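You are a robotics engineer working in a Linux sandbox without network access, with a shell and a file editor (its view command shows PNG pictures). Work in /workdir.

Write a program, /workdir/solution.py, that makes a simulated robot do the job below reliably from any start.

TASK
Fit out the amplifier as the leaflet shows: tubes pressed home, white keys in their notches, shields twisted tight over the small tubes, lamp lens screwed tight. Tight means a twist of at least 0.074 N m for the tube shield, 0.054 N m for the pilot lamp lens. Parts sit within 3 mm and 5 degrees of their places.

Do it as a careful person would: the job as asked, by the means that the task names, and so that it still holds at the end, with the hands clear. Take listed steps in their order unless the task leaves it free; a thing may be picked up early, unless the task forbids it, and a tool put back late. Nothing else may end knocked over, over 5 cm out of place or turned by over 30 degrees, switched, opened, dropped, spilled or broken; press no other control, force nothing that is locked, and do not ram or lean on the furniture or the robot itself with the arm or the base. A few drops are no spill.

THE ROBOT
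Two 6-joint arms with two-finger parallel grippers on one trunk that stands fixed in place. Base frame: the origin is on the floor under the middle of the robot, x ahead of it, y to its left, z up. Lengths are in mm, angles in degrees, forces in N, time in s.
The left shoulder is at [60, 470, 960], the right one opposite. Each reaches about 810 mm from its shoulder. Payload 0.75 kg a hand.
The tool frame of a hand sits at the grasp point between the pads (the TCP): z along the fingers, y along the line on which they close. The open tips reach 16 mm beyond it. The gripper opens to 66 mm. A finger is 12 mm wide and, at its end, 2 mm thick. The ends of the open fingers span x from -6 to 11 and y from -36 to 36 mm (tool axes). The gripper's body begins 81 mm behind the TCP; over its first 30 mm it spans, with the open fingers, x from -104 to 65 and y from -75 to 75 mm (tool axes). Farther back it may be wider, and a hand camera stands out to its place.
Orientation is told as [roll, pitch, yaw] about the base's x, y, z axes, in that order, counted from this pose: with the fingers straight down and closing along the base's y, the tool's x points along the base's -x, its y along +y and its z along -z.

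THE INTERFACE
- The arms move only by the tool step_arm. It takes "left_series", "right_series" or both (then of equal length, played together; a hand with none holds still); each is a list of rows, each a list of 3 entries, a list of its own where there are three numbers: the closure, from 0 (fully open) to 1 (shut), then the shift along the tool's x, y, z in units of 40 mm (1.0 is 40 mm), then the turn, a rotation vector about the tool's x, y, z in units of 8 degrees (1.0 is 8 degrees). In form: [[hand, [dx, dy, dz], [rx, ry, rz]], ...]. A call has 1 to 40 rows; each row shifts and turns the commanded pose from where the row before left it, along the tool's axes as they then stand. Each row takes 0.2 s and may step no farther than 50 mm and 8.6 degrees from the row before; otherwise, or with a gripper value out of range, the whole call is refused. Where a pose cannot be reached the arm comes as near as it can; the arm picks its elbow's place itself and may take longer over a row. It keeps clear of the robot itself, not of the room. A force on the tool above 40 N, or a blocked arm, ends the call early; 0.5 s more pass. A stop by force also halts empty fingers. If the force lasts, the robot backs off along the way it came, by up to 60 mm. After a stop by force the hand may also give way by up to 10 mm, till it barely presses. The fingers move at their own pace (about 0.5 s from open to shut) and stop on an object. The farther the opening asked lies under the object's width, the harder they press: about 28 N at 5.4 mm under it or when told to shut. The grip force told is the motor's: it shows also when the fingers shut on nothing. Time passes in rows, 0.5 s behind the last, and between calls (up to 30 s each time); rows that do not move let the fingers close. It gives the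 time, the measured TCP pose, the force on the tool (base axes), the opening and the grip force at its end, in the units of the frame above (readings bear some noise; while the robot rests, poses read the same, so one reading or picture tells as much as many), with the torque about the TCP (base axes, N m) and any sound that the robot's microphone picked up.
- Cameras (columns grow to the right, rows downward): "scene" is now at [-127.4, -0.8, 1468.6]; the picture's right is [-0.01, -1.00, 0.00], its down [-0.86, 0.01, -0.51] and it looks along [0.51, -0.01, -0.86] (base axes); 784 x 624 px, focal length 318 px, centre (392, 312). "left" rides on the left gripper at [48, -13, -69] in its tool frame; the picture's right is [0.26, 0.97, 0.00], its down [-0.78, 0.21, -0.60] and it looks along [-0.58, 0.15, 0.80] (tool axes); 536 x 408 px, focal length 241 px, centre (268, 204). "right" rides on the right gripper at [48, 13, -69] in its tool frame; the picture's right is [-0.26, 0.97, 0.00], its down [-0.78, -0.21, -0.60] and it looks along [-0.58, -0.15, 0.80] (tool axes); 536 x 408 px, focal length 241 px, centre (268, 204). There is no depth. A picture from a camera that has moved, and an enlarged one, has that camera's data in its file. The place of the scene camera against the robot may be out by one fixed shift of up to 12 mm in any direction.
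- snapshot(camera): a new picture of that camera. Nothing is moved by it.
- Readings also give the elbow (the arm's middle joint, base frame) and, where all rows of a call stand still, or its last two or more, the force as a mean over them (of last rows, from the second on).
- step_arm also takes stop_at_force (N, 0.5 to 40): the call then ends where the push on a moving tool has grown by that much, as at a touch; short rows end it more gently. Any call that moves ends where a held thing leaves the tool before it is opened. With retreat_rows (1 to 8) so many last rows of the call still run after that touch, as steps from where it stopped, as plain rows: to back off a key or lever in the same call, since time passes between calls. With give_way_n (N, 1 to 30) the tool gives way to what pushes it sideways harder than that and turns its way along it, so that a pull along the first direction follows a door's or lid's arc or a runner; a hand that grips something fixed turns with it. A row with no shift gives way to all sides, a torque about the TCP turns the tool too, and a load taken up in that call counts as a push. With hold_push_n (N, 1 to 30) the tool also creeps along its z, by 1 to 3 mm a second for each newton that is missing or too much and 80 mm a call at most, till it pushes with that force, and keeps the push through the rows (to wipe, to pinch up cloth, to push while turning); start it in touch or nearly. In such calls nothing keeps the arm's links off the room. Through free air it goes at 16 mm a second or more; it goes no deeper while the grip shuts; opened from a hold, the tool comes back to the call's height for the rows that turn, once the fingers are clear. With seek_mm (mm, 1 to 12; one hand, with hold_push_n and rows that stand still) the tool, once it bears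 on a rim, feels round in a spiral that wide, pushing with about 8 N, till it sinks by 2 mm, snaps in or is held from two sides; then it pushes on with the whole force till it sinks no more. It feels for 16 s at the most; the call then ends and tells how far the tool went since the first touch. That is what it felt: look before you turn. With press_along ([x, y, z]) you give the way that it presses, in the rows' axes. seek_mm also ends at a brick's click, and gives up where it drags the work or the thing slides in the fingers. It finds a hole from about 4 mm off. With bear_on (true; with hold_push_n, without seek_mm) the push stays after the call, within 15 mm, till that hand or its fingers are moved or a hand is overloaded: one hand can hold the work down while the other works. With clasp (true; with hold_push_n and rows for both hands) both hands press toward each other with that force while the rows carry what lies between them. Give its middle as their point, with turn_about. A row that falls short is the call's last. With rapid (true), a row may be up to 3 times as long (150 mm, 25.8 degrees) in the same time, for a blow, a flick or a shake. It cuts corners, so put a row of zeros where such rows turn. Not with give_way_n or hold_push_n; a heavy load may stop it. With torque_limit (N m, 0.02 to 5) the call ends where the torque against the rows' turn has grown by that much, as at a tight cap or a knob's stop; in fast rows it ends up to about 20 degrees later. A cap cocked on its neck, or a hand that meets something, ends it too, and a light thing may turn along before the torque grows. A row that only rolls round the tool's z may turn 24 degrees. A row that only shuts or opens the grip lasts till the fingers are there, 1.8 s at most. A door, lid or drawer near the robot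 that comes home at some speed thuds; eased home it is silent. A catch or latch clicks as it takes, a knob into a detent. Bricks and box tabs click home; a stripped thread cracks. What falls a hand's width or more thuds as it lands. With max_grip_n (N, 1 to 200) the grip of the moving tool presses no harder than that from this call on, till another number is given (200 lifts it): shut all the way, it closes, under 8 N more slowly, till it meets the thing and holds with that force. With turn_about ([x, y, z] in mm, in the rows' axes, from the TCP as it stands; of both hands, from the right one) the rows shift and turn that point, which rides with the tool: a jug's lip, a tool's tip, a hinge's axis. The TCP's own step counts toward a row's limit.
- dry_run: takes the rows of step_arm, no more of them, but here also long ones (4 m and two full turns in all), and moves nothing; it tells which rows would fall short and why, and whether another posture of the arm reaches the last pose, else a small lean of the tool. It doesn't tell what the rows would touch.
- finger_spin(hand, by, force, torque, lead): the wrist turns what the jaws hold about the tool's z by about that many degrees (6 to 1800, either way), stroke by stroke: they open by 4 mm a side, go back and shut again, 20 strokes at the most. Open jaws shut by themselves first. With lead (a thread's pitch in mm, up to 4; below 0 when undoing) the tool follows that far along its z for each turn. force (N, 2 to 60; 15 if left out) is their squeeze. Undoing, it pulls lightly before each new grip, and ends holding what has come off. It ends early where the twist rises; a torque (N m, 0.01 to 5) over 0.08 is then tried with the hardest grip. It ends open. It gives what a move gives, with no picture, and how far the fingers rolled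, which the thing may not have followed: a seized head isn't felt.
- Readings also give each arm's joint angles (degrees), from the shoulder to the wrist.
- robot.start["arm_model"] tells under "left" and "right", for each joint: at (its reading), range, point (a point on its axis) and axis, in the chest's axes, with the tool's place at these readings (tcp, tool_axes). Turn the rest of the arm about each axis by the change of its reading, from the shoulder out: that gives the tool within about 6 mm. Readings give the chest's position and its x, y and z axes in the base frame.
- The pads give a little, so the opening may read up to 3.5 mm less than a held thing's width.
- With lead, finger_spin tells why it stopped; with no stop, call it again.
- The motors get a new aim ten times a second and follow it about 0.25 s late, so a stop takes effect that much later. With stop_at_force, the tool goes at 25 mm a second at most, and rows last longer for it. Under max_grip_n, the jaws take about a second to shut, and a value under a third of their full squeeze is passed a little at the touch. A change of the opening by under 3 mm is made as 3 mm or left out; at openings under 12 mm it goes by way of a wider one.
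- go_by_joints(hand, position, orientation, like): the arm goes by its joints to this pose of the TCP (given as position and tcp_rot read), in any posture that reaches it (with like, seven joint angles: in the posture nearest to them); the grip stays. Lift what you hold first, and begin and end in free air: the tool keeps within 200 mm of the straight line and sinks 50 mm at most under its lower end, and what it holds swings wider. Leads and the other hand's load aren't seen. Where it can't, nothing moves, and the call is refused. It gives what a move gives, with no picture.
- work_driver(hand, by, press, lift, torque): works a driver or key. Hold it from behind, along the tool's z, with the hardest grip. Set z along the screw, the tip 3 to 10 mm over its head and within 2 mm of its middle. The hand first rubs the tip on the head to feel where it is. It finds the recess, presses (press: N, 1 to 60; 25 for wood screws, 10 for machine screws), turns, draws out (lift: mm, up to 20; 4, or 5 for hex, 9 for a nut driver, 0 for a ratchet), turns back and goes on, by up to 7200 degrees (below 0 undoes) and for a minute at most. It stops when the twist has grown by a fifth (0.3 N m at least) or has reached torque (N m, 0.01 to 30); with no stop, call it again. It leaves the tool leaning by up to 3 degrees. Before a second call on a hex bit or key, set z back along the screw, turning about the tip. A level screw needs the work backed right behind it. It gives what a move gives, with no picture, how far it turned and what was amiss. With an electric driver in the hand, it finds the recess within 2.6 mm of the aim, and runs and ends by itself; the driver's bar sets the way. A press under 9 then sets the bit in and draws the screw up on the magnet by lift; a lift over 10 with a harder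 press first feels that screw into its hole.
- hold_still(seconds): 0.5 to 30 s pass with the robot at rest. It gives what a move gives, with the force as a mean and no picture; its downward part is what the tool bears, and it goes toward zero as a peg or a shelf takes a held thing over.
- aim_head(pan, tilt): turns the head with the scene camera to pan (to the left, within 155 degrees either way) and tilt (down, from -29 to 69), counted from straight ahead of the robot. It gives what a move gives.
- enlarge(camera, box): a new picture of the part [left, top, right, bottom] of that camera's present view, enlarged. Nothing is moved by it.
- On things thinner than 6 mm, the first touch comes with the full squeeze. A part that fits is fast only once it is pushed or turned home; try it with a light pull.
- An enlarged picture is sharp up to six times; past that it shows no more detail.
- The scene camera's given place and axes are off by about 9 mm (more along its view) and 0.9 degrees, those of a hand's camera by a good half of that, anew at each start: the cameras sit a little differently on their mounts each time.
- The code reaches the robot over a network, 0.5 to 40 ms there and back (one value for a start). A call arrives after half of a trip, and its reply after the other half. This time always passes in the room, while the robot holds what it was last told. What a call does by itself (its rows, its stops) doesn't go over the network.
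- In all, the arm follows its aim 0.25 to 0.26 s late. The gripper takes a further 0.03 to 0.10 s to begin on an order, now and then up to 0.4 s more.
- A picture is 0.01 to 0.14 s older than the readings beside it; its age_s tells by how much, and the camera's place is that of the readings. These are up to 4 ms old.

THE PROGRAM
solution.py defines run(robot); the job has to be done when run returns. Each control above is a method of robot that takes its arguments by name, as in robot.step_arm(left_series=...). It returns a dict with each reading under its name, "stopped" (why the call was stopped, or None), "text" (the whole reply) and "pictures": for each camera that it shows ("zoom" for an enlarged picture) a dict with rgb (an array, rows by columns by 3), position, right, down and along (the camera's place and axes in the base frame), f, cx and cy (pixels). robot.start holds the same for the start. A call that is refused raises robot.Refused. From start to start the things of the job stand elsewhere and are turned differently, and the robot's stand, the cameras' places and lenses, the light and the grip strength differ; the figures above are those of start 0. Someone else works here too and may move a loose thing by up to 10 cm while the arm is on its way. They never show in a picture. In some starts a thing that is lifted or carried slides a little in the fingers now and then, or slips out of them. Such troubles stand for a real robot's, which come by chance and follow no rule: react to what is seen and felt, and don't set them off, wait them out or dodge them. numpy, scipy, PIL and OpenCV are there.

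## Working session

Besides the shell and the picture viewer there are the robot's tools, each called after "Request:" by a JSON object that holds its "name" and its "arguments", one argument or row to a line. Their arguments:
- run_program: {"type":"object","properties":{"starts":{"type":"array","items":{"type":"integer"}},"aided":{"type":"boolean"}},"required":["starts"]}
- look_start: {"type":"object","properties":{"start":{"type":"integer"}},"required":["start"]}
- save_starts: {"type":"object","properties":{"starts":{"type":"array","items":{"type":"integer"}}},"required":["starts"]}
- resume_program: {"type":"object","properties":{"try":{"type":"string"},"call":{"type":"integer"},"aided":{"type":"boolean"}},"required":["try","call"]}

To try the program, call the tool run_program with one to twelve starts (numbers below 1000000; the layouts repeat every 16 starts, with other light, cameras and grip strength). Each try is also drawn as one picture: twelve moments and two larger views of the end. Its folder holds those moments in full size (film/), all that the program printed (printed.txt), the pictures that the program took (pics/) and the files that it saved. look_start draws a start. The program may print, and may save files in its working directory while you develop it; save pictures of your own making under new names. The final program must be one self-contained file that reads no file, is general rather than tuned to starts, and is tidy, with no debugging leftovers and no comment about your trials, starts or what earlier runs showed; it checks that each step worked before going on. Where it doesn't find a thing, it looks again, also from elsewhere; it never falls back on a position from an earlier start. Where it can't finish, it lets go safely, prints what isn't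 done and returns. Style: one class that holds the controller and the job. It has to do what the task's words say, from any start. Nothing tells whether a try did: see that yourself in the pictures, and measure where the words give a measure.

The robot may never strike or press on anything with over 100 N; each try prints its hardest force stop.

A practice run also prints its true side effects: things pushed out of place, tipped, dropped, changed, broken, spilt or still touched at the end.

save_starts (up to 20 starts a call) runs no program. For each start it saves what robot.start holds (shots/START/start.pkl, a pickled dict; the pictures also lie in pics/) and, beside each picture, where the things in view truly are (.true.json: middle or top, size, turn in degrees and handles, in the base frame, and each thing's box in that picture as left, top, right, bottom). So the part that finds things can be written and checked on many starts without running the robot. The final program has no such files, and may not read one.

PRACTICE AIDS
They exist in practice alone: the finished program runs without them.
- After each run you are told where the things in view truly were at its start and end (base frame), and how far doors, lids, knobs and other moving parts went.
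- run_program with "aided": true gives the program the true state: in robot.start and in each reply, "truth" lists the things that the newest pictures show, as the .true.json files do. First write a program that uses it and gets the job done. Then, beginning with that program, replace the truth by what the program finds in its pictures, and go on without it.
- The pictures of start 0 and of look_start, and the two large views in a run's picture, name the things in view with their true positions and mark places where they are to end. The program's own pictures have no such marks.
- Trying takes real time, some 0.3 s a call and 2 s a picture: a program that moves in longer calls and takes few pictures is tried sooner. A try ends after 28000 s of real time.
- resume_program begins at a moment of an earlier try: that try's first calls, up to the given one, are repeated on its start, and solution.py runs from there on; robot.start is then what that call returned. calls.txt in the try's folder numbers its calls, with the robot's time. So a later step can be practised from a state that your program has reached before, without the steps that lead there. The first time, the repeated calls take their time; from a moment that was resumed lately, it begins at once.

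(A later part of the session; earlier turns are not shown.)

```bash
cd /workdir && cat parts.py
```

```text
from geo import *

# ---------------------------------------------------------------- the loose things
# A part's frame: z up along its axis from the face on which it is seated, the white key toward -x.
# thread: degrees from its first catch to tight; entry: how far above its seat it can first touch.


def lathe_edges(eye, profile, sharp=()):
    """Outline and sharp rims of a turned body whose profile lists (radius, z) from the bottom up."""
    r, z = np.array(profile, float).T
    out_r, out_z = np.diff(z), -np.diff(r)
    away, toward = np.hypot(*eye[:2]), np.arctan2(eye[1], eye[0])
    lead = out_r * r[:-1] - out_z * (eye[2] - z[:-1])
    marks = [np.zeros((0, 6))]
    for k in range(len(r) - 1):
        if k:
            rim = circle(r[k], z[k], n=32)
            below, above = (out_r[j] * (rim[:, :2] @ eye[:2]) / r[k] > lead[j] for j in (k - 1, k))
            marks.append(rim[below | above if k in sharp else below != above])
        if abs(lead[k]) < abs(out_r[k]) * away:
            for a in toward + np.array([1, -1]) * np.arccos(lead[k] / (out_r[k] * away)):
                ends = [(r[j] * np.cos(a), r[j] * np.sin(a), z[j]) for j in (k, k + 1)]
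                marks.append(segment(*ends, int(np.hypot(out_r[k], out_z[k]) / 2.5) + 1))
    return np.vstack(marks)


def lathe_points(profile):
    return np.vstack([ring(r * 1.02, z) for r, z in profile])


def disc(radius, z0, z1):
    return [(0, z0), (radius, z0), (radius, z1), (0, z1)]


def facing(eye, radius, heights, angles=(-40, 0, 40)):
    """Points on the side of an upright cylinder that faces the eye."""
    a = np.radians(heading(eye) + np.array(angles))
    return np.vstack([np.c_[radius * np.cos(a), radius * np.sin(a), np.full(len(a), z)] for z in heights])


def surround(eye, radius, z0, z1):
    """Points that appear just outside an upright cylinder."""
    centre = UP * (z0 + z1) / 2
    sight = unit(eye - centre)
    across = unit(np.cross(UP, sight))
    half = (z1 - z0) / 2 * np.hypot(*sight[:2]) + radius * abs(sight[2])
    offsets = np.r_[grid((-radius - 4, radius + 4), np.linspace(-0.7, 0.7, 5) * half, [0]),
                    grid(np.array([-0.5, 0, 0.5]) * radius, (-half - 4, half + 4), [0])]
    return centre + offsets @ np.array([across, np.cross(sight, across), sight])


def dome(radius, z0, top):
    return [(0, z0)] + [(radius * np.cos(a), z0 + (top - z0) * np.sin(a)) for a in (0, 0.5, 1.0)] + [(0, top)]


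def tube_kind(name, glass, mica, micas, top, pins, base_tone=None):
    foot = 0 if base_tone is None else 25.4
    cap = dome(glass, top - 0.72 * glass - 1, top)
    bodies = [disc(mica, z - 0.3, z + 0.3) for z in micas] + [cap]
    base = [(0, 0), (15.9, 0), (15.9, 24), (14.6, foot), (0, foot)]

    def marks(eye):
        edges = [lathe_edges(eye, body) for body in bodies] + [lathe_edges(eye, [(glass, foot), (glass, cap[0][1])])]
        edges += [segment(p + UP * (pins[1] + 1), p + UP * (0 if foot else 5), 5) for p in facing(eye, pins[0] - 1, [0], (-60, -25, 0, 25, 60))]
        plate = facing(eye, mica / 2, np.linspace(micas[0] + 3, micas[1] - 2, 6), (-60, 0, 60))
        outside, weight = surround(eye, 15.9 if foot else glass, 0, top), 0.9 if base_tone == SOOT else 0.6
        tones = [spots(plate, SOOT, 0.3), spots(plate, DARK, 0.4), spots(outside, SOOT, -weight), spots(outside, DARK, -0.4),
                 spots(facing(eye, glass * 1.03, cap[0][1] + np.array([0.5, 2.5])), WOOD, -0.6)]
        if foot:
            edges.append(lathe_edges(eye, base, (1,)))
            shell = facing(eye, 16.3, (4, 9, 15, 21), (-50, -17, 17, 50))
            tones += [spots(shell, RED, 2.5)] if base_tone == RED else [spots(shell, DARK, 0.7), spots(shell, RED, -2)]
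        return np.vstack(edges), np.vstack(tones)

    opaque = [hull(lathe_points(body)) for body in bodies + [base] * (foot > 0)]
    pieces = [lathe_points([(glass, foot)] + cap[1:]), lathe_points(disc(pins[0], pins[1], 0))] + [lathe_points(base)] * (foot > 0)
    return Bag(name=name, marks=marks, opaque=opaque, pieces=pieces, radius=glass, girth=15.9 if foot else glass,
               low=pins[1], top=top, keyed=foot > 0, thread=0, entry=-pins[1])


def shield_kind():
    can = [(0, 0), (13.6, 0), (13.2, 3.4), (13.2, 58), (11.5, 60), (0, 60)]

    def marks(eye):
        holes = [circle(11.85, 0, n=28)] * int(eye[2] < 0) + [circle(4.9, 60, n=16)] * int(eye[2] > 60)
        skin = facing(eye, 13.7, np.linspace(5, 55, 7))
        return np.vstack([lathe_edges(eye, can, (1, 4))] + holes), np.vstack([spots(skin, PALE, 0.8), spots(surround(eye, 13.4, 0, 60), PALE, -1)])

    return Bag(name="shield", marks=marks, opaque=[hull(lathe_points(can)) + [0, 0, 0, 0.3]], pieces=[lathe_points(can)],
               radius=13.2, girth=13.4, low=0, top=60, keyed=False, thread=90, entry=57)


def lens_kind():
    collar, jewel = disc(9.3, 0, 11.9), [(0, 11.9), (7.85, 11.9), (7.25, 14.6), (4.6, 17.2), (0, 18)]

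    def marks(eye):
        edges = [lathe_edges(eye, collar, (2,)), lathe_edges(eye, jewel, (1,))] + [circle(4.5, 0, n=16)] * int(eye[2] < 0)
        tones = [spots(np.r_[ring(7.6, 14.4), ring(4.7, 17.6, n=6)], AMBER, 2), spots(facing(eye, 9.6, (3, 8)), AMBER, -1)]
        return np.vstack(edges), np.vstack(tones)

    return Bag(name="lens", marks=marks, opaque=[hull(lathe_points(p)) for p in (collar, jewel)],
               pieces=[lathe_points(collar[1:3] + jewel[2:])], radius=9.3, girth=9.3, low=0, top=18, keyed=False,
               thread=1080, entry=10)


def box_edges(x, y, z, counts):
    corner = grid(x, y, z)
    return np.vstack([segment(corner[i], corner[i | k], counts[k // 2]) for i in range(8) for k in (1, 2, 4) if not i & k])


def key_model():
    box = (-19.75, -15.9), (-2.7, 2.7), (0.7, 22)
    white = np.r_[grid([-20], (-1.2, 1.2), np.linspace(3, 20, 6)), grid([-18], (-3, 3), np.linspace(3, 20, 6))]
    marks = box_edges(*box, (8, 3, 2)), np.vstack([spots(white, DARK, -0.6), spots(white, PALE, 0.6), spots(white, RED, -0.2)])
    return Bag(marks=lambda eye: marks, opaque=[block(*box), hull(drum(16.2, 0, 25))], corners=grid(*box))


def slab_kind(name, half_x, half_y, height, holes=(), wooden=1):
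    box = (-half_x, half_x), (-half_y, half_y), (0, height)
    face = grid(np.linspace(-0.9, 0.9, 6) * half_x, np.linspace(-0.95, 0.95, 10) * half_y, [height + 0.5])
    edges = np.vstack([box_edges(*box, (3, half_y // 3, half_x // 3))] + [circle(r, height, at) for r, at in holes])
    around = box_edges((-half_x - 9, half_x + 9), (-half_y - 9, half_y + 9), (height, height + 1), (0, 5, 4))[:, :3]
    tones = np.vstack([spots(face, WOOD, 0.5 * wooden), spots(around, WOOD, 0.5)])
    return Bag(name=name, marks=lambda eye: (edges, tones), opaque=[block(*box)], pieces=[grid(*box)], top=height, low=0)


POWER = tube_kind("power tube", 14.45, 12.5, (31.4, 61.9), 78, (9.8, -11), SOOT)
RECTIFIER = tube_kind("rectifier", 14.45, 12.5, (31.4, 49.9), 66, (9.8, -11), RED)
SMALL = tube_kind("small tube", 10.5, 9.0, (7.3, 34.7), 47, (5.6, -7))
SHIELD, LENS, KEY = shield_kind(), lens_kind(), key_model()
HOLES = [(10.3, (27.5, y)) for y in (70, 0, -70)] + [(6.6, (-32, y)) for y in (70, 0, -70)]
HOLDER, BOARD = slab_kind("holder", 60, 105, 19, HOLES), slab_kind("board", 60, 85, 9, wooden=-1)
for _kind in (POWER, RECTIFIER, SMALL, SHIELD, LENS, HOLDER, BOARD):
    _kind.solids = [hull(points) for points in _kind.pieces]


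def middle(kind, T):
    return apply(T, [[0, 0, (kind.low + kind.top) / 2]])[..., 0, :]


def lying(kind, direction, lean=90):
    """Pose of a part about its middle, with its top leaning toward the direction."""
    return turn(2, direction) @ turn(1, lean) @ shift(0, 0, -(kind.low + kind.top) / 2)


def steps(T, place, lean, spin=0):
    """Likely steps of a thing from T: shifts (three sizes), leans of its axis and a turn about it."""
    spread = np.zeros((6, 6))
    spread[:3, :3], spread[3:, 3:] = np.diag(np.broadcast_to(place, 3)), T[:3, :3] * [lean, lean, spin]
    return spread[:, np.abs(spread).sum(0) > 0]


def merit(view, model, T, level=-1):
    """Evidence for the model at T, less what marks gather by chance."""
    edges, tones = marks = visible_marks(view, model, T)
    return evidence(view, marks, T[None], level)[0] - 0.15 * (len(edges) + np.abs(tones[:, 4]).sum())


def scan(view, model, attitudes, places, level, keep, apart=12):
    """The best few poses of the model among all attitudes at all places."""
    found = []
    cells = np.floor(places[:, :2] / 160).astype(int)
    for cell in np.unique(cells, axis=0):
        near = places[(cells == cell).all(1)]
        for attitude in attitudes:
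            T = shift(*near.mean(0)) @ attitude
            marks = [m[::2] for m in model.marks(apply(inv(T), view.eye[:3, 3]))]
            marks = [m[~hidden(m[:, :3], apply(inv(T), view.eye[:3, 3]), model.opaque)] for m in marks]
            poses = shift(*near.T) @ attitude
            score = evidence(view, marks, poses, level)
            for _ in range(3):
                i = np.argmax(score)
                found.append((score[i], poses[i], near[i]))
                score[np.linalg.norm(near - near[i], axis=1) < apart] = -np.inf
    best = []
    for _, T, place in sorted(found, key=lambda f: -f[0]):
        if all(np.linalg.norm(place - p) > apart or angle_between(T[:3, 2], B[:3, 2]) > 50 for B, p in best):
            best.append((T, place))
            if len(best) == keep:
                break
    return [T for T, _ in best]


def mosaic(tiles):
    """Enlarged pictures of one camera view as one picture."""
    cx, cy = (max(t[key] for t in tiles) for key in ("cx", "cy"))
    size = [int(max(c - t[key] + t["rgb"].shape[axis] for t in tiles)) for c, key, axis in ((cx, "cx", 1), (cy, "cy", 0))]
    rgb = np.zeros((size[1], size[0], 3), np.uint8)
    for t in tiles:
        offset = np.array([[1, 0, cx - t["cx"]], [0, 1, cy - t["cy"]]])
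        cv2.warpAffine(np.asarray(t["rgb"], np.uint8), offset, size, rgb, cv2.INTER_NEAREST, cv2.BORDER_TRANSPARENT)
    return dict(tiles[0], rgb=rgb, cx=cx, cy=cy)


def find_amplifier(view, level_camera):
    """The amplifier's pose. As it stands level on the table, it can serve to correct the camera's height and lean."""
    places = grid(np.arange(380, 780, 8), np.arange(-300, 300, 8), [TABLE + DECK])
    places = places[lookup(view.tones[GREEN], pixels(view, places[None] - [12, 0, 0]))[0] > 0]
    if not len(places):
        return None
    T = scan(view, AMPLIFIER, turn(2, np.arange(-30, 31, 3)), places, 0, 1)[0]
    found = fit([view], AMPLIFIER, T, steps(T, (8, 8, 12 * level_camera), 1.2 * level_camera, 2))
    level = shift(*found.T[:2, 3], TABLE + DECK) @ turn(2, heading(found.T[:3, 0]))
    eye = level @ inv(found.T) @ view.eye
    back = shift(*(view.eye - eye)[:2, 3], 0)
    view.eye = back @ eye
    return back @ level if found.match > 0.3 else None


def find_slab(view, kind):
    places = grid(np.arange(300, 740, 6), np.arange(-600, 600, 6), [TABLE])
    places = places[in_view(view, places + UP * kind.top)]
    found = [fit([view], kind, T, steps(T, (4, 4, 0), 0, 3), rounds=2)
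             for T in scan(view, kind, turn(2, np.arange(-36, 37, 4)), places, 0, 6, 25)]
    return max(found, key=lambda f: f.score)


def upright(T):
    return T[2, 2] > 0.8


def lowest(kind, T):
    return apply(T, np.vstack(kind.pieces))[:, 2].min()


def footing(slabs, kind, T, eye, floor):
    """Slides a part along the line of sight until it rests on the floor, on the board or in one of the holder's holes."""
    centre = middle(kind, T)

    def resting(height):
        return shift(*((centre - eye) * (height - lowest(kind, T)) / (centre - eye)[2])) @ T

    for slab in slabs:
        sunk = slab.kind is HOLDER and upright(T)
        P = resting(TABLE + slab.kind.top + kind.low * sunk)
        at = apply(inv(slab.T), middle(kind, P))
        if floor == TABLE and (np.abs(at[:2]) < slab.kind.pieces[0][-1, :2]).all() and (sunk or slab.kind is BOARD):
            return P
    return resting(floor)


def guess_parts(view, kind, area, slabs, floor, keep):
    """Likely poses of a kind in one view; the area lists places (x, y) over a floor of that height."""
    eye, found = view.eye[:3, 3], []
    scale = view.f / np.linalg.norm(eye - [*area.mean(0), floor])
    tone = view.tones[AMBER if kind is LENS else PALE if kind is SHIELD else DARK]
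    near, far, slack = (np.ones((2 * int(mm * scale) + 1,) * 2, np.uint8) for mm in (2 if kind is LENS else 4, 22, 7))
    cue = cv2.dilate(cv2.morphologyEx(cv2.blur(tone, near.shape), cv2.MORPH_TOPHAT, far), slack)
    around = np.arange(0, 360, 30 if kind is LENS else 10)
    standing = lying(kind, np.r_[0, around[::6]], np.r_[0, 0 * around[::6] + 25])
    for height, attitudes in ((kind.girth + 3, lying(kind, around)), ((kind.top - kind.low) / 2 + 6, standing)):
        places = np.c_[area, np.full(len(area), floor + height)]
        places = places[in_view(view, places)]
        u, v = pixels(view, places).astype(int).T
        places = places[cue[v, u] > 0.3]
        if len(places):
            found += scan(view, kind, attitudes, places, int(scale < 2), keep)
    found = [fit([view], kind, T, steps(T, (2.5, 2.5, 0), 6), middle(kind, T), (1, 2, 2), 60, 3).T for T in found]
    return [Bag(kind=kind, T=footing(slabs, kind, T, eye, floor)) for T in found]


def promising_places(view, kinds, area, slabs, floor):
    """Middles of what may be parts of these kinds, the likeliest first."""
    guesses = [g for kind in dict.fromkeys(kinds) for g in guess_parts(view, kind, area, slabs, floor, 4 + 3 * kinds.count(kind))]
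    view, places = Bag(**{**vars(view), "blocked": list(view.blocked)}), []
    while guesses and len(places) < 2 * len(kinds) + 2:
        merits = [merit(view, g.kind, g.T) for g in guesses]
        if max(merits) < 10:
            break
        best = guesses.pop(int(np.argmax(merits)))
        places.append(middle(best.kind, best.T))
        outline = apply(best.T, np.vstack(best.kind.pieces))
        view.blocked.append(hull(np.r_[outline, (outline + view.eye[:3, 3]) / 2]))
    return places


def end_for_end(kind, T):
    return T @ shift(0, 0, kind.low + kind.top) @ turn(0, 180)


def squared(kind, T):
    """The nearest pose in which the part stands exactly upright or lies exactly level."""
    axis = UP if upright(T) else unit(T[:3, 2] * [1, 1, 0])
    return moved(T, np.r_[0, 0, 0, unit(np.cross(T[:3, 2], axis)) * angle_between(T[:3, 2], axis)], middle(kind, T))


def identify(views, kinds, place, slabs, floor):
    """The part that close views show near the place, with the merit and the match of its fit."""
    area = place[:2] + grid(*[np.arange(-27, 28, 3)] * 2)

    def refined(kind, T, samples=120, lean=4):
        found = fit(views, kind, T, steps(T, (2, 2, 3), lean), middle(kind, T), (0, 1, 2, 3), samples, 3)
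        return Bag(kind=kind, T=found.T, match=found.match, merit=sum(merit(view, kind, found.T) for view in views))

    guesses = [g for kind in dict.fromkeys(kinds) for view in views[-2:] for g in guess_parts(view, kind, area, slabs, floor, 2)]
    guesses.sort(key=lambda g: -sum(merit(view, g.kind, g.T, 1) for view in views))
    if not guesses:
        return None
    best = max((refined(g.kind, g.T, 60) for g in guesses[:8]), key=lambda f: f.merit)
    trials = [best.T] + [end_for_end(best.kind, best.T) @ shift(0, 0, z) for z in (-4, 0, 4) if not upright(best.T)]
    best = max((refined(best.kind, T) for T in trials), key=lambda f: f.merit)
    if upright(best.T) or best.kind is LENS:
        square = refined(best.kind, squared(best.kind, best.T), lean=0)
        best = square if square.merit > 0.75 * best.merit else best
    return best


def find_key(views, T):
    """The tube's pose turned to where its white key is seen, and the evidence for that."""
    turned = T @ turn(2, np.arange(0, 360, 4))
    T = max(turned, key=lambda P: sum(merit(view, KEY, P, 2) for view in views))
    T = fit(views, KEY, T, steps(T, 0.2, 0, 3), levels=(2, 3, 3), samples=48).T
    return T, sum(merit(view, KEY, T) for view in views)
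```

```bash
cd /workdir && cat plan.py
```

```text
from parts import *

# ---------------------------------------------------------------- room for the hand

MARGINS = (0, 1, 2, 3, 5, 8, 12)
CROWDING = np.array([np.inf, 40, 16, 8, 4, 1.5, 0.5, 0])  # cost by the number of margins that are kept
MAP_CORNER, MAP_SIZE = np.array([100, -800]), np.array([800, 1600])
HOVER = 70.0
OVER_PARTS = TABLE + 98  # no loose part reaches higher


def terrain(things, floor=TABLE):
    """For each margin, the height that a point must keep over every square millimetre of the table."""
    heights = np.full(MAP_SIZE, floor, np.float32)
    heights[:175 - MAP_CORNER[0]] = 840  # the robot's trunk and shoulders
    for side in SIDES:
        cv2.circle(heights, (shoulder(side)[:2] - MAP_CORNER)[::-1].astype(int).tolist(), 140, 1200, -1)
    for points in (apply(thing.T, piece) for thing in things for piece in thing.kind.pieces):
        solid = hull(points)
        low, high = (np.clip(v[:2] - MAP_CORNER, 0, MAP_SIZE - 1).astype(int) for v in (points.min(0), points.max(0) + 1))
        cells = grid(*map(np.arange, low, high + 1)).astype(int)
        up = np.where(np.abs(solid[:, 2]) < 1e-4, 1e-4, solid[:, 2])
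        z = -((cells + MAP_CORNER + 0.5) @ solid[:, :2].T + solid[:, 3]) / up
        top, bottom = z[:, up > 0].min(1), z[:, up < 0].max(1)
        np.maximum.at(heights, tuple(cells[top >= bottom].T), top[top >= bottom])
    maps = []
    for margin, more in zip(MARGINS, np.diff(MARGINS, prepend=0)):
        heights = cv2.dilate(heights, cv2.getStructuringElement(cv2.MORPH_ELLIPSE, (2 * int(more) + 1,) * 2))
        maps.append(heights + 0.5 + margin / 4)
    return maps


def room(maps, poses, points):
    """How many of the margins the points keep at each pose; they keep them all the way up from there, too."""
    kept = np.zeros(len(poses), int)
    for first in range(0, len(poses), 500):
        at = apply(poses[first:first + 500], points)
        cells = np.clip(at[..., :2] - MAP_CORNER, 0, MAP_SIZE - 1).astype(int) @ [MAP_SIZE[1], 1]
        free = np.arange(len(at))
        for heights in maps:
            free = free[(at[free, :, 2] > heights.ravel()[cells[free]]).all(1)]
            kept[first + free] += 1
    return kept


def crust(*spans):
    """Points on the faces of a box, with an allowance."""
    axes = [np.linspace(a - 5, b + 5, int((b - a + 10) / 19) + 2) for a, b in spans]
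    points = grid(*axes)
    return points[((points == points.min(0)) | (points == points.max(0))).any(1)]


BODY = np.vstack([crust((-25, 25), (-75, 75), (-108, -81)), crust((-45, 12), (-30, 30), (-150, -100)),
                  crust((38, 60), (-23, 23), (-98, -76)), crust((-104, -70), (-30, 30), (-140, -102)),
                  crust((-122, -115), (-30, 30), (-130, -120))] + [ring(45, z) for z in np.arange(-245, -150, 18)])


def hand_points(width):
    z = np.array([16, 13, 9, 4, -2, -9, -16, -24, -33, -42, -51, -61, -71, -81])
    back, front, inner, outer = (np.interp(-z, (-16, 24, 50, 81), v) for v in
                                 ((-5.5, -18, -28, -38), (5.5, 13, 19, 25), (0, 3.5, 5, 5), (2.2, 19, 29, 29)))
    finger = np.vstack([np.c_[x, y + width / 2, z] for x in (back, (back + front) / 2, front) for y in (inner, outer)])
    return np.vstack([finger, finger * [1, -1, 1], BODY])


def strain(q):
    """Cost of a posture: it grows toward the joints' limits and toward a straight wrist."""
    spare, bend = np.minimum(q - JOINT_LOW, JOINT_HIGH - q).min(-1), q[..., 4]
    return np.where((spare > 2) & (bend > 10), np.interp(spare, (2, 6, 14), (8, 2, 0)) + np.interp(bend, (10, 20, 35), (8, 2, 0)), np.inf)


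def reach_costs(arm, poses, rise=HOVER):
    """Cost of coming straight down to each pose."""
    low, high = (true_joints(arm.side, T, arm.error) for T in (poses, raised(poses, rise)))
    return np.where(np.abs(high - low).max(-1) < 50, np.maximum(strain(low), strain(high) / 2), np.inf)


def pose_costs(arm, maps, poses, width, usable=True):
    costs = np.where(usable, reach_costs(arm, poses), np.inf)
    usable = np.isfinite(costs)
    costs[usable] += CROWDING[room(maps, poses[usable], hand_points(width))]
    return costs


# ---------------------------------------------------------------- grasps

AZIMUTHS = np.arange(0, 360, 10)
REGRASP = 12.0
CRADLE = 1.3  # opening of fingertips that rest on top of a lying part, in radii
SLACKS = ((14, 0), (9, 2), (5, 6))  # how much wider than the part the fingers open, and the cost of that


def grasp_table(heights, depths):
    """Hand poses in a part's frame, by shape of grasp and azimuth, and the cost of each shape; the best values come first."""
    index = grid(range(len(heights)), range(len(depths)), range(0, 101, 10), (0, 180))
    height, depth = np.take(heights, index[:, 0].astype(int)), np.take(depths, index[:, 1].astype(int))
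    tilt, roll = index[:, 2:].T
    poses = pointing(np.outer(height, UP)[:, None], AZIMUTHS, tilt[:, None], roll[:, None]) @ shift(0, 0, -depth[:, None])
    eyes = apply(poses[:, 0], [(48, 0, -69)])[:, 0]
    endwise = np.interp(angle_between(unit(eyes - np.outer(height, UP)), UP), (10, 35), (7, 0)) + (roll == 180)
    foot = inv(poses[:, 0])[:, :3, 3] - (48, 0, -69)
    cut_off = np.interp(np.degrees(np.arctan2(foot[:, 0], foot[:, 2])), (-4, 10), (0, 4))
    return poses, (index[:, 0] + 2 * index[:, 1] + np.interp(tilt, (50, 70, 100), (0, 1, 5)) + endwise + cut_off)[:, None]


for _kind, _heights, _depths in ((POWER, (45, 53, 37, 61), (6, 12)), (RECTIFIER, (42, 35, 50), (6, 12)),
                                 (SMALL, (29, 20, 35, 9), (9, 12.5)), (SHIELD, (42, 51, 30, 18, 8), (7, 12)),
                                 (LENS, (7, 9), (11.5, 13))):
    _kind.grasps, _kind.grasp_costs = grasp_table(_heights, _depths)
    _kind.cradles = [35] if _kind.keyed else [0.45 * _kind.top]


def opening(kind, slack):
    return 2 * kind.radius + slack


def varied(costs, variety):
    """Costs with a random share, so that a move that has failed is not simply made again."""
    return costs + variety * rng.random(np.shape(costs)[0]).reshape(-1, *[1] * (np.ndim(costs) - 1))


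def plan_transfer(arms, maps, part, seat, spot, variety):
    """The best next move of a part: onto its seat, or else to the spot, where it is set down for a better grasp."""
    kind, count = part.kind, len(AZIMUTHS)
    under = 0 if upright(part.T) else heading(-part.T[2, :3])
    G = turn(2, under) @ kind.grasps
    above = np.abs(wrapped(AZIMUTHS)) <= (180 if upright(part.T) else 40)
    skew = 0 if upright(part.T) else np.abs(wrapped(AZIMUTHS)) / 10
    standing = shift(*spot, TABLE - kind.low)
    beds = shift(*spot, TABLE + kind.girth) @ lying(kind, np.arange(0, 360, 30))
    level = kind.grasps[:, 0]
    tables = []
    for arm in arms:
        takes = np.array([pose_costs(arm, maps, part.T @ G, opening(kind, slack), above) + extra for slack, extra in SLACKS])
        tables.append(Bag(arm=arm, take=takes.min(0) + varied(kind.grasp_costs, variety) + skew, slack=takes.argmin(0),
                          put=pose_costs(arm, maps, seat @ G, opening(kind, 8)),
                          stand=pose_costs(arm, maps, standing @ G, opening(kind, 14)),
                          lay=pose_costs(arm, maps, beds[:, None] @ level, opening(kind, 14))))
    turned = (np.arange(count) + np.arange(count)[:, None]) % count  # [spin, azimuth]
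    if kind.keyed:
        from_standing = np.min([(t.stand[:, turned] + (t.put + kind.grasp_costs)[:, None]).min((0, 2)) for t in tables], 0)
        from_standing = np.minimum(from_standing, from_standing.min() + REGRASP)
    else:
        from_standing = np.full(count, min((t.stand.min(1) + (t.put + kind.grasp_costs).min(1)).min() for t in tables))
    from_lying = np.min([(t.lay + np.minimum((t.stand + kind.grasp_costs).min(1) + REGRASP + from_standing.min(),
                                             np.inf if kind.keyed else (t.put + kind.grasp_costs).min(1))).min(1) for t in tables], 0)
    moves = []

    def offer(table, costs, goals, final):
        shape, goal, azimuth = np.unravel_index(np.argmin(costs), costs.shape)
        moves.append(Bag(cost=costs.min(), arm=table.arm, grasp=G[shape, azimuth], goal=goals[goal], final=final,
                         slack=SLACKS[table.slack[shape, azimuth]][0], first=table.take[shape, azimuth]))

    spins = turn(2, AZIMUTHS)
    for t in tables:
        take = t.take[:, None]
        if not kind.keyed:
            offer(t, take + t.put[:, turned], seat @ spins, True)
        elif part.key_seen:
            offer(t, take + t.put[:, None], [seat], True)
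        offer(t, take + t.stand[:, turned] + REGRASP + from_standing[:, None], standing @ spins, False)
        if not upright(part.T):
            offer(t, take + (t.lay.T + REGRASP + from_lying)[..., None] + 4 * skew, beds @ turn(2, -under), False)
    return min(moves, key=lambda move: move.cost)


def plan_rest(arm, maps, spot):
    """The best pose at the spot, standing or lying, for the part that the arm holds."""
    kind = arm.part.kind
    standing = shift(*spot, TABLE - kind.low) @ turn(2, AZIMUTHS)
    beds = shift(*spot, TABLE + kind.girth) @ lying(kind, AZIMUTHS) @ turn(2, -heading(arm.grasp[:3, 2]))
    goals = np.r_[standing, beds]
    costs = pose_costs(arm, maps, goals @ arm.grasp, opening(kind, 14)) + np.repeat([0, 5], len(AZIMUTHS))
    return goals[np.argmin(costs)]


def plan_drag(arms, maps, part, variety):
    """The best way to drag a lying part, cradled between the fingertips, to where the fingers have room beside it."""
    kind = part.kind
    frame = part.T @ turn(2, heading(-part.T[2, :3]))
    ways = np.array([length * ring(1, 0, n=24) for length in (12, 20, 30, 45, 60, 80, 105, 130)]).reshape(-1, 3)
    along = np.linspace(0, 1, 9)[1:]
    core = np.vstack([ring(kind.radius - 3, z) for z in np.linspace(2, kind.top - 4, 9)] + [ring(3, kind.low + 3)])
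    core = apply(raised(part.T, 2), core)
    ways = ways[[room(maps[:1], shift(*np.outer(along, way).T), core).all() for way in ways]]
    cradles = [frame @ pointing(UP * height, lean, tilt, 180) @ shift(0, 0, -16 - 0.7 * kind.radius / np.cos(np.radians(tilt - 90)))
               for height in kind.cradles for lean in (0, -15, 15, -30, 30) for tilt in (90, 70, 110, 50, 130)]
    ease = np.tile(np.add.outer([0, 2, 2, 6, 6], [0, 1, 1, 4, 4]).ravel(), len(kind.cradles))
    ease = varied(ease, variety)
    grasps = kind.grasps[::2, 0]
    moves = []
    for arm in arms if len(ways) else ():
        start = pose_costs(arm, maps, np.array(cradles), CRADLE * kind.radius) + ease
        after = pose_costs(arm, maps, shift(*ways.T)[:, None] @ frame @ grasps, opening(kind, 14)) + kind.grasp_costs[::2, 0]
        after = np.sort(after, 1)[:, :6].mean(1) + np.linalg.norm(ways, axis=1) / 25 + 3 * np.abs(unit(ways) @ part.T[:3, 2])
        for i in np.argsort(start)[:8]:
            for j in np.argsort(after)[:8]:
                swept = pose_costs(arm, maps, shift(*np.outer(along, ways[j]).T) @ cradles[i], CRADLE * kind.radius).max()
                moves.append(Bag(cost=max(start[i], swept + ease[i]) + after[j], arm=arm, start=cradles[i], way=ways[j]))
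    return min(moves, key=lambda move: move.cost, default=Bag(cost=np.inf))


def plan_twist(arms, maps, part, variety):
    """The hand poses of the best clockwise stroke round a part on its seat."""
    kind, best = part.kind, Bag(cost=np.inf)
    poses = part.T @ kind.grasps
    for arm in arms:
        costs = varied(pose_costs(arm, maps, poses, opening(kind, 10)), variety)
        q = true_joints(arm.side, poses, arm.error)
        costs[np.abs(q - np.roll(q, 1, 1)).max(-1) > 30] = np.inf
        worst = costs
        for length in range(1, 13):
            worst = np.maximum(worst, np.roll(costs, length, 1))
            total = worst + kind.grasp_costs + (20 + kind.thread / 6) / length
            shape, first = np.unravel_index(np.argmin(total), total.shape)
            if total.min() < best.cost:
                best = Bag(cost=total.min(), arm=arm, stroke=part.T @ turn(2, -np.arange(0, 10 * length + 1, 5)) @ kind.grasps[shape, first])
    return best


def plan_view(arm, maps, target, solids, q, earlier=(), nearest=110):
    """Joint angles for a clear, steep view of the target that differs from the earlier ones (camera places)."""
    azimuth, tilt, roll, farther = grid(range(0, 360, 15), range(0, 50, 15), (0, 180), (0, 20, 40, 65)).T
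    poses = pointing(target, azimuth, tilt, roll) @ shift(0, 0, -nearest - farther)
    eyes, joints = (poses @ arm.mount)[:, :3, 3], true_joints(arm.side, poses, arm.error)
    costs = strain(joints) / 2 + np.abs(joints - q).max(-1) / 60 + np.abs(angle_between(unit(eyes - target), UP) - 27) / 5
    costs += 3 * CROWDING[room(maps, raised(poses, -14), hand_points(66))] + farther / 15
    for eye in earlier:
        costs += np.interp(angle_between(unit(eyes - target), unit(eye - target)), (0, 45), (25, 0))
    usable = np.isfinite(costs)
    costs[usable] += [30 * hidden(target + ring(22, 0), eye, solids).mean() for eye in eyes[usable]]
    return joints[np.argmin(costs)] if usable.any() else None


def plan_way(arm, maps, points, start, goal):
    """Ways by the joints from start to goal, lifted at the shoulder by more or less; the best first."""
    ways = []
    for lift in (0, 5, 10, 16, 24, 34, 45):
        corners = np.array([start, start, goal, goal]) - np.outer([0, lift, lift, 0], np.eye(6)[1])
        if within_limits(corners[1:3]).all() or not lift:
            poses = true_pose(arm.side, np.vstack([np.linspace(a, b, n) for a, b, n in zip(corners, corners[1:], (15, 70, 15))]), arm.error)
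            away = np.min([np.linalg.norm(gap(poses, end) * [1, 1, 1, 2, 2, 2], axis=1) for end in poses[[0, -1]]], 0)
            kept = room(maps, raised(poses, -np.minimum(away / 3, 35)), points)
            if kept.min() >= min(kept[0], kept[-1], 4):
                ways.append((CROWDING[kept.clip(1)].max() + lift / 50, corners[1:] if lift else corners[3:]))
    return [way for _, way in sorted(ways, key=lambda w: w[0])]
```

```bash
cd /workdir && sed -n 1,380p job.py
```

```text
from plan import *

# ---------------------------------------------------------------- the job

TUBES, COVERS = [POWER, RECTIFIER, SMALL], [SHIELD, LENS]
STEPS = ([(POWER, "left power tube", (*OCTAL[0], 11.8)), (POWER, "right power tube", (*OCTAL[1], 11.8)),
          (RECTIFIER, "rectifier tube", (*OCTAL[2], 11.8))]
         + [(SMALL, f"small tube {i + 1}", (*at, 9.2)) for i, at in enumerate(PREAMP)]
         + [(SHIELD, f"tube shield {i + 1}", (*at, 2.1)) for i, at in enumerate(PREAMP)]
         + [(LENS, "pilot lamp lens", (*PILOT, 3.75))])
TWIST = 0.14  # N m: about twice what the shields and the lens need
STILL = [0, 0, 0]


class Trouble(Exception):
    """A move did not work as planned."""


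class Job:
    """Fits the tubes, the shields and the lamp lens to the amplifier."""

    def __init__(self, robot):
        self.robot, self.now = robot, dict(robot.start)
        self.arms = [self.new_arm(side) for side in SIDES]
        self.steps = [Bag(kind=kind, name=name, place=place, part=None, fast=False) for kind, name, place in STEPS]
        self.amplifier, self.scene_error, self.variety = None, None, 0
        self.slabs, self.loose, self.hints, self.blanks, self.lost = [], [], [], [], []

    @staticmethod
    def new_arm(side):
        s = SIDES[side]
        camera = camera_pose([48, -13 * s, -69], [0.26 * s, 0.97, 0], [-0.78, 0.21 * s, -0.6], [-0.58, 0.15 * s, 0.8])
        return Bag(side=side, mount=inv(FINGERS_IN_TOOL) @ camera, optics=None, error=np.zeros(18), doubt=np.diag(ERROR_SIZES),
                   drift=np.eye(4), leads=np.zeros((2, 6)), sights=[], aim=None, closure=0.0, parked=False, part=None, grasp=None)

    # ------------------------------------------------------------ readings

    def call(self, name, **arguments):
        """Calls the robot; a snap or a pop tells that the tube nearest to a hand has gone home or come loose."""
        reply = getattr(self.robot, name)(**arguments)
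        self.now.update(reply)
        for sound in re.findall("snap|pop", str(reply.get("heard"))) if self.amplifier else ():
            hands = np.array([self.hand(arm)[:2, 3] for arm in self.arms])
            step = min((s for s in self.steps if s.kind in TUBES), key=lambda s: np.linalg.norm(hands - self.seat(s)[:2, 3], axis=1).min())
            step.fast = sound == "snap"
        return reply

    def tool(self, arm):
        read = Rotation.from_euler("xyz", self.now[arm.side + "_tcp_rot"], degrees=True).as_matrix()
        return pose(read @ TOOL_DOWN[:3, :3], self.now[arm.side + "_position"])

    def joints(self, arm):
        """The joint angles, made finer by the reading of the tool's pose."""
        q, weight = np.delete(self.now[arm.side + "_joint angles"], 2), np.repeat([1, 3], 3)
        J = jacobian(arm.side, q) * weight[:, None]
        return q + np.linalg.solve(J.T @ J + 9 * np.eye(6), J.T @ (gap(forward(arm.side, q), self.tool(arm)) * weight))

    def hand(self, arm):
        return arm.drift @ true_pose(arm.side, self.joints(arm), arm.error)

    def width(self, arm):
        return self.now[arm.side + "_width"]

    def held(self, arm):
        return self.hand(arm) @ inv(arm.grasp)

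    def seat(self, step):
        return self.amplifier.T @ shift(*step.place)

    def fitted(self):
        return [step.part for step in self.steps if step.part]

    def things(self, but=None):
        return [t for t in [self.amplifier, *self.slabs, *self.loose, *self.fitted()] if t is not None and t is not but]

    def bulk(self, arm):
        """Points on the hand and on what it holds."""
        load = [apply(inv(arm.grasp), piece) for piece in arm.part.kind.pieces] if arm.part else []
        return np.vstack([hand_points(self.width(arm)), *load])

    def solids(self, but=None):
        return [solid for t in self.things(but) for solid in placed(t.T, t.kind.solids)]

    # ------------------------------------------------------------ motion

    def swing(self, arm, goal):
        """Goes straight by the joints, in pieces that the robot accepts."""
        start = self.joints(arm)
        for q in np.linspace(start, goal, int(np.abs(goal - start).max() / 55) + 2)[1:]:
            q = q + play(arm.side, q)[0]
            T = forward(arm.side, q)
            angles = Rotation.from_matrix((T @ TOOL_DOWN)[:3, :3]).as_euler("xyz", degrees=True)
            reply = self.call("go_by_joints", hand=arm.side, position=T[:3, 3].tolist(), orientation=angles.tolist(),
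                              like=np.insert(q, 2, 0).tolist())
            arm.aim, arm.drift, arm.parked = T, np.eye(4), False
            if reply["stopped"]:
                arm.aim = self.tool(arm)
            self.check_hold(arm)
            if reply["stopped"]:
                raise Trouble("the arm was stopped on its way")

    def go(self, arm, goal):
        """Takes the arm to the joint angles, clear of all that is known or may be there."""
        maps = terrain(self.things(arm.part), OVER_PARTS if self.missing(TUBES) else TABLE)
        for attempt in range(3):
            ways = plan_way(arm, maps, self.bulk(arm), self.joints(arm), goal)
            try:
                for corner in ways[attempt]:
                    self.swing(arm, corner)
                self.call("hold_still", seconds=0.5)
                return
            except (IndexError, self.robot.Refused):
                continue
        raise Trouble("no free way for the arm")

    def park(self, arm):
        if not arm.parked:
            self.go(arm, inverse(arm.side, pointing([300, 720 * SIDES[arm.side], 1020], 0, 0)))
            arm.parked = True

    def travel(self, arm, goal):
        self.park(next(other for other in self.arms if other is not arm))
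        self.go(arm, goal)

    def send(self, arm, aims, **options):
        """Steps the commanded pose through the joint angles; tells whether the robot stopped the move."""
        rows, lead = [], gap(self.tool(arm), arm.aim)
        for T in forward(arm.side, np.array(aims)):
            step = gap(arm.aim, T)
            n = int(max(np.linalg.norm(step[:3]) / 48, np.linalg.norm(step[3:]) / 8.3)) + 1
            for i in range(n):
                R = moved(arm.aim, step * i / n)[:3, :3]
                rows.append([arm.closure, (step[:3] @ R / n / 40).tolist(), (step[3:] @ R / n / 8).tolist()])
            arm.aim = T
        for first in range(0, len(rows), 40):
            stopped = self.call("step_arm", **{arm.side + "_series": rows[first:first + 40]}, **options)["stopped"]
            if stopped:
                arm.aim = moved(self.tool(arm), lead)
                break
        self.check_hold(arm)
        return stopped

    def follow(self, arm, poses, push=0, free=True, **options):
        """Leads the hand through the poses, allowing for weight and friction; with push (N) it ends pressing down.

        What a joint falls short by in free air is added to its lead for the next move in that direction."""
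        q, aims = self.joints(arm), []
        for T in poses:
            target = true_joints(arm.side, inv(arm.drift) @ T, arm.error)
            sag, friction = play(arm.side, target)
            rest = target + sag - np.degrees(np.degrees(jacobian(arm.side, target)[2]) / 1000 * push / STIFFNESS)
            moving = np.clip(np.outer([1, -1], target - q) / 0.01, 0, 1)
            aims.append(rest + np.sum(moving * (np.outer([1, -1], friction) + arm.leads), 0))
            q = target
        stopped = self.send(arm, aims + [aims[-1]] + [rest] * (not push), **options)
        if free and not (push or stopped):
            arm.leads = np.clip(arm.leads + (moving > 0.99) * (q - self.joints(arm)) * [0.2, 0.25, 0.15, 0, 0, 0], -0.6, 0.6)
        return stopped

    def glide(self, arm, goal, pace=20, **options):
        start = self.hand(arm)
        step = gap(start, goal)
        n = int(max(np.linalg.norm(step[:3]), 4 * np.linalg.norm(step[3:])) / pace) + 1
        return self.follow(arm, moved(start, np.outer(np.arange(1, n + 1) / n, step)), **options)

    def settle(self, arm, goal, within=0.8, point=None):
        """Glides to the pose until the readings put the point (in the hand's frame) that near, seen from above."""
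        point = np.zeros(3) if point is None else point
        for _ in range(6):
            miss = apply(self.hand(arm), point) - apply(goal, point)
            if np.linalg.norm(miss * [1, 1, 0.5]) < within:
                break
            self.glide(arm, goal)

    def rise(self, arm, height=HOVER):
        self.glide(arm, raised(self.hand(arm), height), 15)

    def hover(self, arm, T):
        """Brings the hand to rest over the pose, high enough to be clear of the things around."""
        heights = [h for h in (HOVER, 100, 135, 170) if h == HOVER or np.isfinite(reach_costs(arm, T, h))]
        kept = room(terrain(self.things(arm.part)), raised(T, np.array(heights) - 5), self.bulk(arm))
        self.travel(arm, true_joints(arm.side, raised(T, heights[np.argmax(kept)]), arm.error))

    def lower(self, arm, T):
        """Lowers the hand the last bit to the pose, minding what it meets."""
        for _ in range(4):
            stopped = self.glide(arm, T, 5, free=False, stop_at_force=22)
            if stopped or gap(T, self.hand(arm))[2] < 1.7:
                break
        if gap(T, self.hand(arm))[2] > 4:
            raise Trouble("the hand met something on its way down")

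    def descend(self, arm, T):
        self.settle(arm, raised(T, 22), 1.0)
        self.lower(arm, T)

    def seek(self, arm):
        """Feels round with the held part, pressing straight down, until it sinks."""
        lead = gap(self.tool(arm), arm.aim)
        self.call("step_arm", **{arm.side + "_series": [[arm.closure, STILL, STILL]] * 2}, hold_push_n=6, seek_mm=4,
                  press_along=(-UP @ self.tool(arm)[:3, :3]).tolist())
        arm.aim = moved(self.tool(arm), lead)
        self.check_hold(arm)

    def set_fingers(self, arm, width, force=200):
        arm.closure = float(np.clip(1 - width / 66, 0, 1))
        self.call("step_arm", **{arm.side + "_series": [[arm.closure, STILL, STILL]] * 2}, max_grip_n=force)

    def release(self, arm, slack):
        """Opens the fingers and leaves the part where the hand has it."""
        part, arm.part = arm.part, None
        part.T = self.held(arm)
        self.set_fingers(arm, opening(part.kind, slack))

    def check_hold(self, arm):
        if arm.part and (self.width(arm) < opening(arm.part.kind, -6) or "left the tool" in str(self.now["stopped"])):
            part, arm.part = arm.part, None
            part.T = self.held(arm)
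            self.forget(part)
            raise Trouble(f"the {part.kind.name} slipped out of the fingers")

    # ------------------------------------------------------------ looking

    def picture(self, arm, at=None, zoom=1):
        """A picture from the hand's camera, enlarged round a point if one is given."""
        if at is None:
            picture = self.call("snapshot", camera=arm.side)["pictures"][arm.side]
            arm.optics = picture["f"], np.array([picture["cx"], picture["cy"]]), np.array(np.shape(picture["rgb"])[1::-1])
            return picture
        f, centre, size = arm.optics
        half = size / zoom / 2
        uv = np.clip(pixels(Bag(eye=self.hand(arm) @ arm.mount, f=f, centre=centre), at), half, size - half)
        box = np.r_[np.maximum(uv - half, 0), np.minimum(uv + half, size)]
        return self.call("enlarge", camera=arm.side, box=box.tolist())["pictures"]["zoom"]

    def look(self, arm, at=None, zoom=1, but=None):
        """A view in which the fingers and all known things but one are marked as hiding what is behind them."""
        T = self.hand(arm)
        return make_view(self.picture(arm, at, zoom), T @ arm.mount, placed(T, finger_solids(self.width(arm))) + self.solids(but))

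    def learn(self, arm, view, q):
        """Fits the amplifier in a view taken at the joint angles, and from that the arm's errors."""
        T = true_pose(arm.side, q, arm.error)
        J = np.array([gap(T, true_pose(arm.side, q, arm.error + 0.01 * e)) for e in arm.doubt.T]).T / 0.01
        spread = np.linalg.cholesky(J @ J.T + np.diag([1, 1, 1, 0.3, 0.3, 0.3]) ** 2)
        view.eye = T @ arm.mount
        found = fit([view], AMPLIFIER, self.amplifier.T, spread, T[:3, 3])
        if found.match < 0.4 or found.count < 120:
            return None
        seen = self.amplifier.T @ inv(found.T) @ T
        arm.sights.append((q, seen))
        Q, S = map(np.array, zip(*arm.sights))
        solved = least_squares(lambda e: np.r_[(gap(true_pose(arm.side, Q, e), S) / np.repeat([0.4, 0.15], 3)).ravel(),
                                               e / ERROR_SIZES], arm.error)
        arm.error, arm.doubt = solved.x, np.linalg.cholesky(np.linalg.inv(solved.jac.T @ solved.jac))
        return seen

    def calibrate(self, arm):
        """Learns where the camera sits on the hand, and how the arm departs from its readings, from views of the amplifier."""
        target = apply(self.amplifier.T, [-20, 30 * SIDES[arm.side], 0])
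        outward = unit((target - shoulder(arm.side)) * [1, 1, 0])
        shots = []
        self.set_fingers(arm, 66)
        for swivel, tilt, roll, height in ((0, 15, 0, 150), (-20, 30, 90, 150), (35, 45, 180, 140), (-35, 45, 180, 140), (-50, 55, 180, 170)):
            places = target + height * UP - np.outer(np.arange(0, 300, 20), outward)
            q = true_joints(arm.side, pointing(places, heading(outward) + swivel * SIDES[arm.side], tilt, roll), arm.error)
            self.travel(arm, q[np.isfinite(strain(q)) & (q[:, 2] > 35)][0])
            shots.append((make_view(self.picture(arm), arm.mount), self.joints(arm)))
        fingers = fit([view for view, _ in shots], finger_model(66), np.eye(4), np.diag([4, 4, 4, 0.4, 0.4, 0.4]), arm.mount[:3, 3])
        arm.mount = inv(fingers.T) @ arm.mount
        for view, q in shots + shots:
            if not any(q is known for known, _ in arm.sights):
                view.blocked = placed(true_pose(arm.side, q, arm.error), finger_solids(66))
                self.learn(arm, view, q)
        if len(arm.sights) < 4:
            raise Trouble(f"the {arm.side} hand's camera does not see the amplifier well")

    def move_amplifier(self, T):
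        for part in self.fitted():
            part.T = T @ inv(self.amplifier.T) @ part.T
        self.amplifier.T = T

    def take_bearings(self, arm, view):
        """Corrects the hand's pose and the view by the amplifier, where enough of it shows; follows it if it has slid."""
        q, T = self.joints(arm), self.amplifier.T
        view.eye = true_pose(arm.side, q, arm.error) @ arm.mount
        found = fit([view], AMPLIFIER, T, steps(T, (5, 5, 0), 0, 1.2), rounds=3)
        if found.count > 150 and found.match < 0.2:
            raise Trouble("the amplifier is no longer where it was")
        if found.count > 150 and found.match > 0.45 and np.linalg.norm(gap(T, found.T)[:2]) > 4:
            self.move_amplifier(found.T)
        seen = self.learn(arm, view, q)
        if seen is not None:
            arm.drift = seen @ inv(true_pose(arm.side, q, arm.error))
        view.eye = self.hand(arm) @ arm.mount

    def survey(self):
        """An enlarged view of the table from the head, with both arms out of the way; finds the large things in it."""
        for arm in self.arms:
            self.park(arm)
        first = self.amplifier is None
        if first:
            self.call("aim_head", pan=0, tilt=49)
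        whole = self.call("snapshot", camera="scene")["pictures"]["scene"]
        size, u, v = (whole["f"] * np.array([0.75, 0.6])).astype(int), int(whole["cx"]), int(whole["cy"])
        corners = [(u - i * size[0], v - size[1] // 2) for i in (1, 0)]
        picture = mosaic([self.call("enlarge", camera="scene", box=np.r_[c, c + size].tolist())["pictures"]["zoom"] for c in corners])
        view = make_view(picture, camera_pose(**picture) if first else self.scene_error @ camera_pose(**picture))
        T = find_amplifier(view, first)
        if T is None:
            raise Trouble("the amplifier is not in sight")
        if first:
            self.amplifier, self.scene_error = Bag(kind=AMPLIFIER, T=T), view.eye @ inv(camera_pose(**picture))
        elif np.linalg.norm(gap(self.amplifier.T, T) * [1, 1, 1, 2, 2, 2]) > 4:
            self.move_amplifier(T)
        view.blocked = placed(self.amplifier.T, AMPLIFIER.solids)
        self.slabs = [Bag(kind=kind, T=find_slab(view, kind).T) for kind in (HOLDER, BOARD)]
        view.blocked = self.solids()
        return view

    def close_view(self, target, earlier=(), but=None, zoom=2, distance=110):
        """The nearer arm that can look at the target from a new side, and its view."""
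        maps, eyes = terrain(self.things(), OVER_PARTS), [view.eye[:3, 3] for view in earlier]
        for arm in sorted(self.arms, key=lambda arm: np.linalg.norm(target - shoulder(arm.side))):
            q = plan_view(arm, maps, target, self.solids(but), self.joints(arm), eyes, distance)
            if q is not None:
                self.set_fingers(arm, 66)
                self.travel(arm, q)
                return arm, self.look(arm, target, zoom, but)
        raise Trouble("a place is out of the cameras' reach")

    def floor(self, place):
        on_deck = (np.abs(apply(inv(self.amplifier.T), place)[:2]) < (80, 160)).all()
        return TABLE + DECK * on_deck

    def inspect(self, place, kinds):
        """Looks closely at a place from two or more sides; adds the part that is there, if it is one of the kinds."""
        views = []
        for _ in range(2):
            views.append(self.close_view(place, views)[1])
        part = identify(views, kinds, place, self.slabs, self.floor(place))
        if part is None or part.match < 0.3:
            self.blanks.append(place)
            return
        part.key_seen, part.turned = False, 0
        while part.kind.keyed and upright(part.T) and not part.key_seen and len(views) < 5:
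            part.T, support = find_key(views, part.T)
            part.key_seen = support > 10
            if not part.key_seen:
                self.loose.append(part)
                try:
                    views.append(self.close_view(apply(part.T, 12 * UP), views, part)[1])
                finally:
                    self.loose.remove(part)
        self.loose.append(part)

    def missing(self, kinds):
        have = [part.kind for part in self.loose + self.fitted()] + self.lost
        wanted = [step.kind for step in self.steps]
        return [kind for kind in kinds for _ in range(wanted.count(kind) - have.count(kind))]

    def forget(self, part):
        """Gives up the part's known pose; the search for it begins there."""
        self.loose.remove(part)
        place = middle(part.kind, part.T)
        self.hints.append(np.r_[place[:2], min(place[2], self.floor(place) + 45)])

    def places_to_look(self, kinds):
        """Where missing parts may be: where they last were, then what the head sees, then what the hands see."""
        while self.hints:
            yield self.hints.pop()
        view = self.survey()
        table = grid(np.arange(240, self.amplifier.T[0, 3] + 110, 3), np.arange(-660, 660, 3))
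        deck = apply(self.amplifier.T, grid(np.arange(-78, 80, 3), np.arange(-159, 160, 3), [0]))[:, :2]
        yield from promising_places(view, self.missing(kinds), table, self.slabs, TABLE)
        home = self.slabs[kinds is COVERS].T[:3, 3]
        targets = [*(home + grid((-70, 70), (-80, 80), [0])), *sorted(grid((320, 470, 620), range(-540, 541, 180), [TABLE]),
                                                                     key=lambda target: np.linalg.norm(target - home))]
        for target in targets:
            floor = self.floor(target)
```

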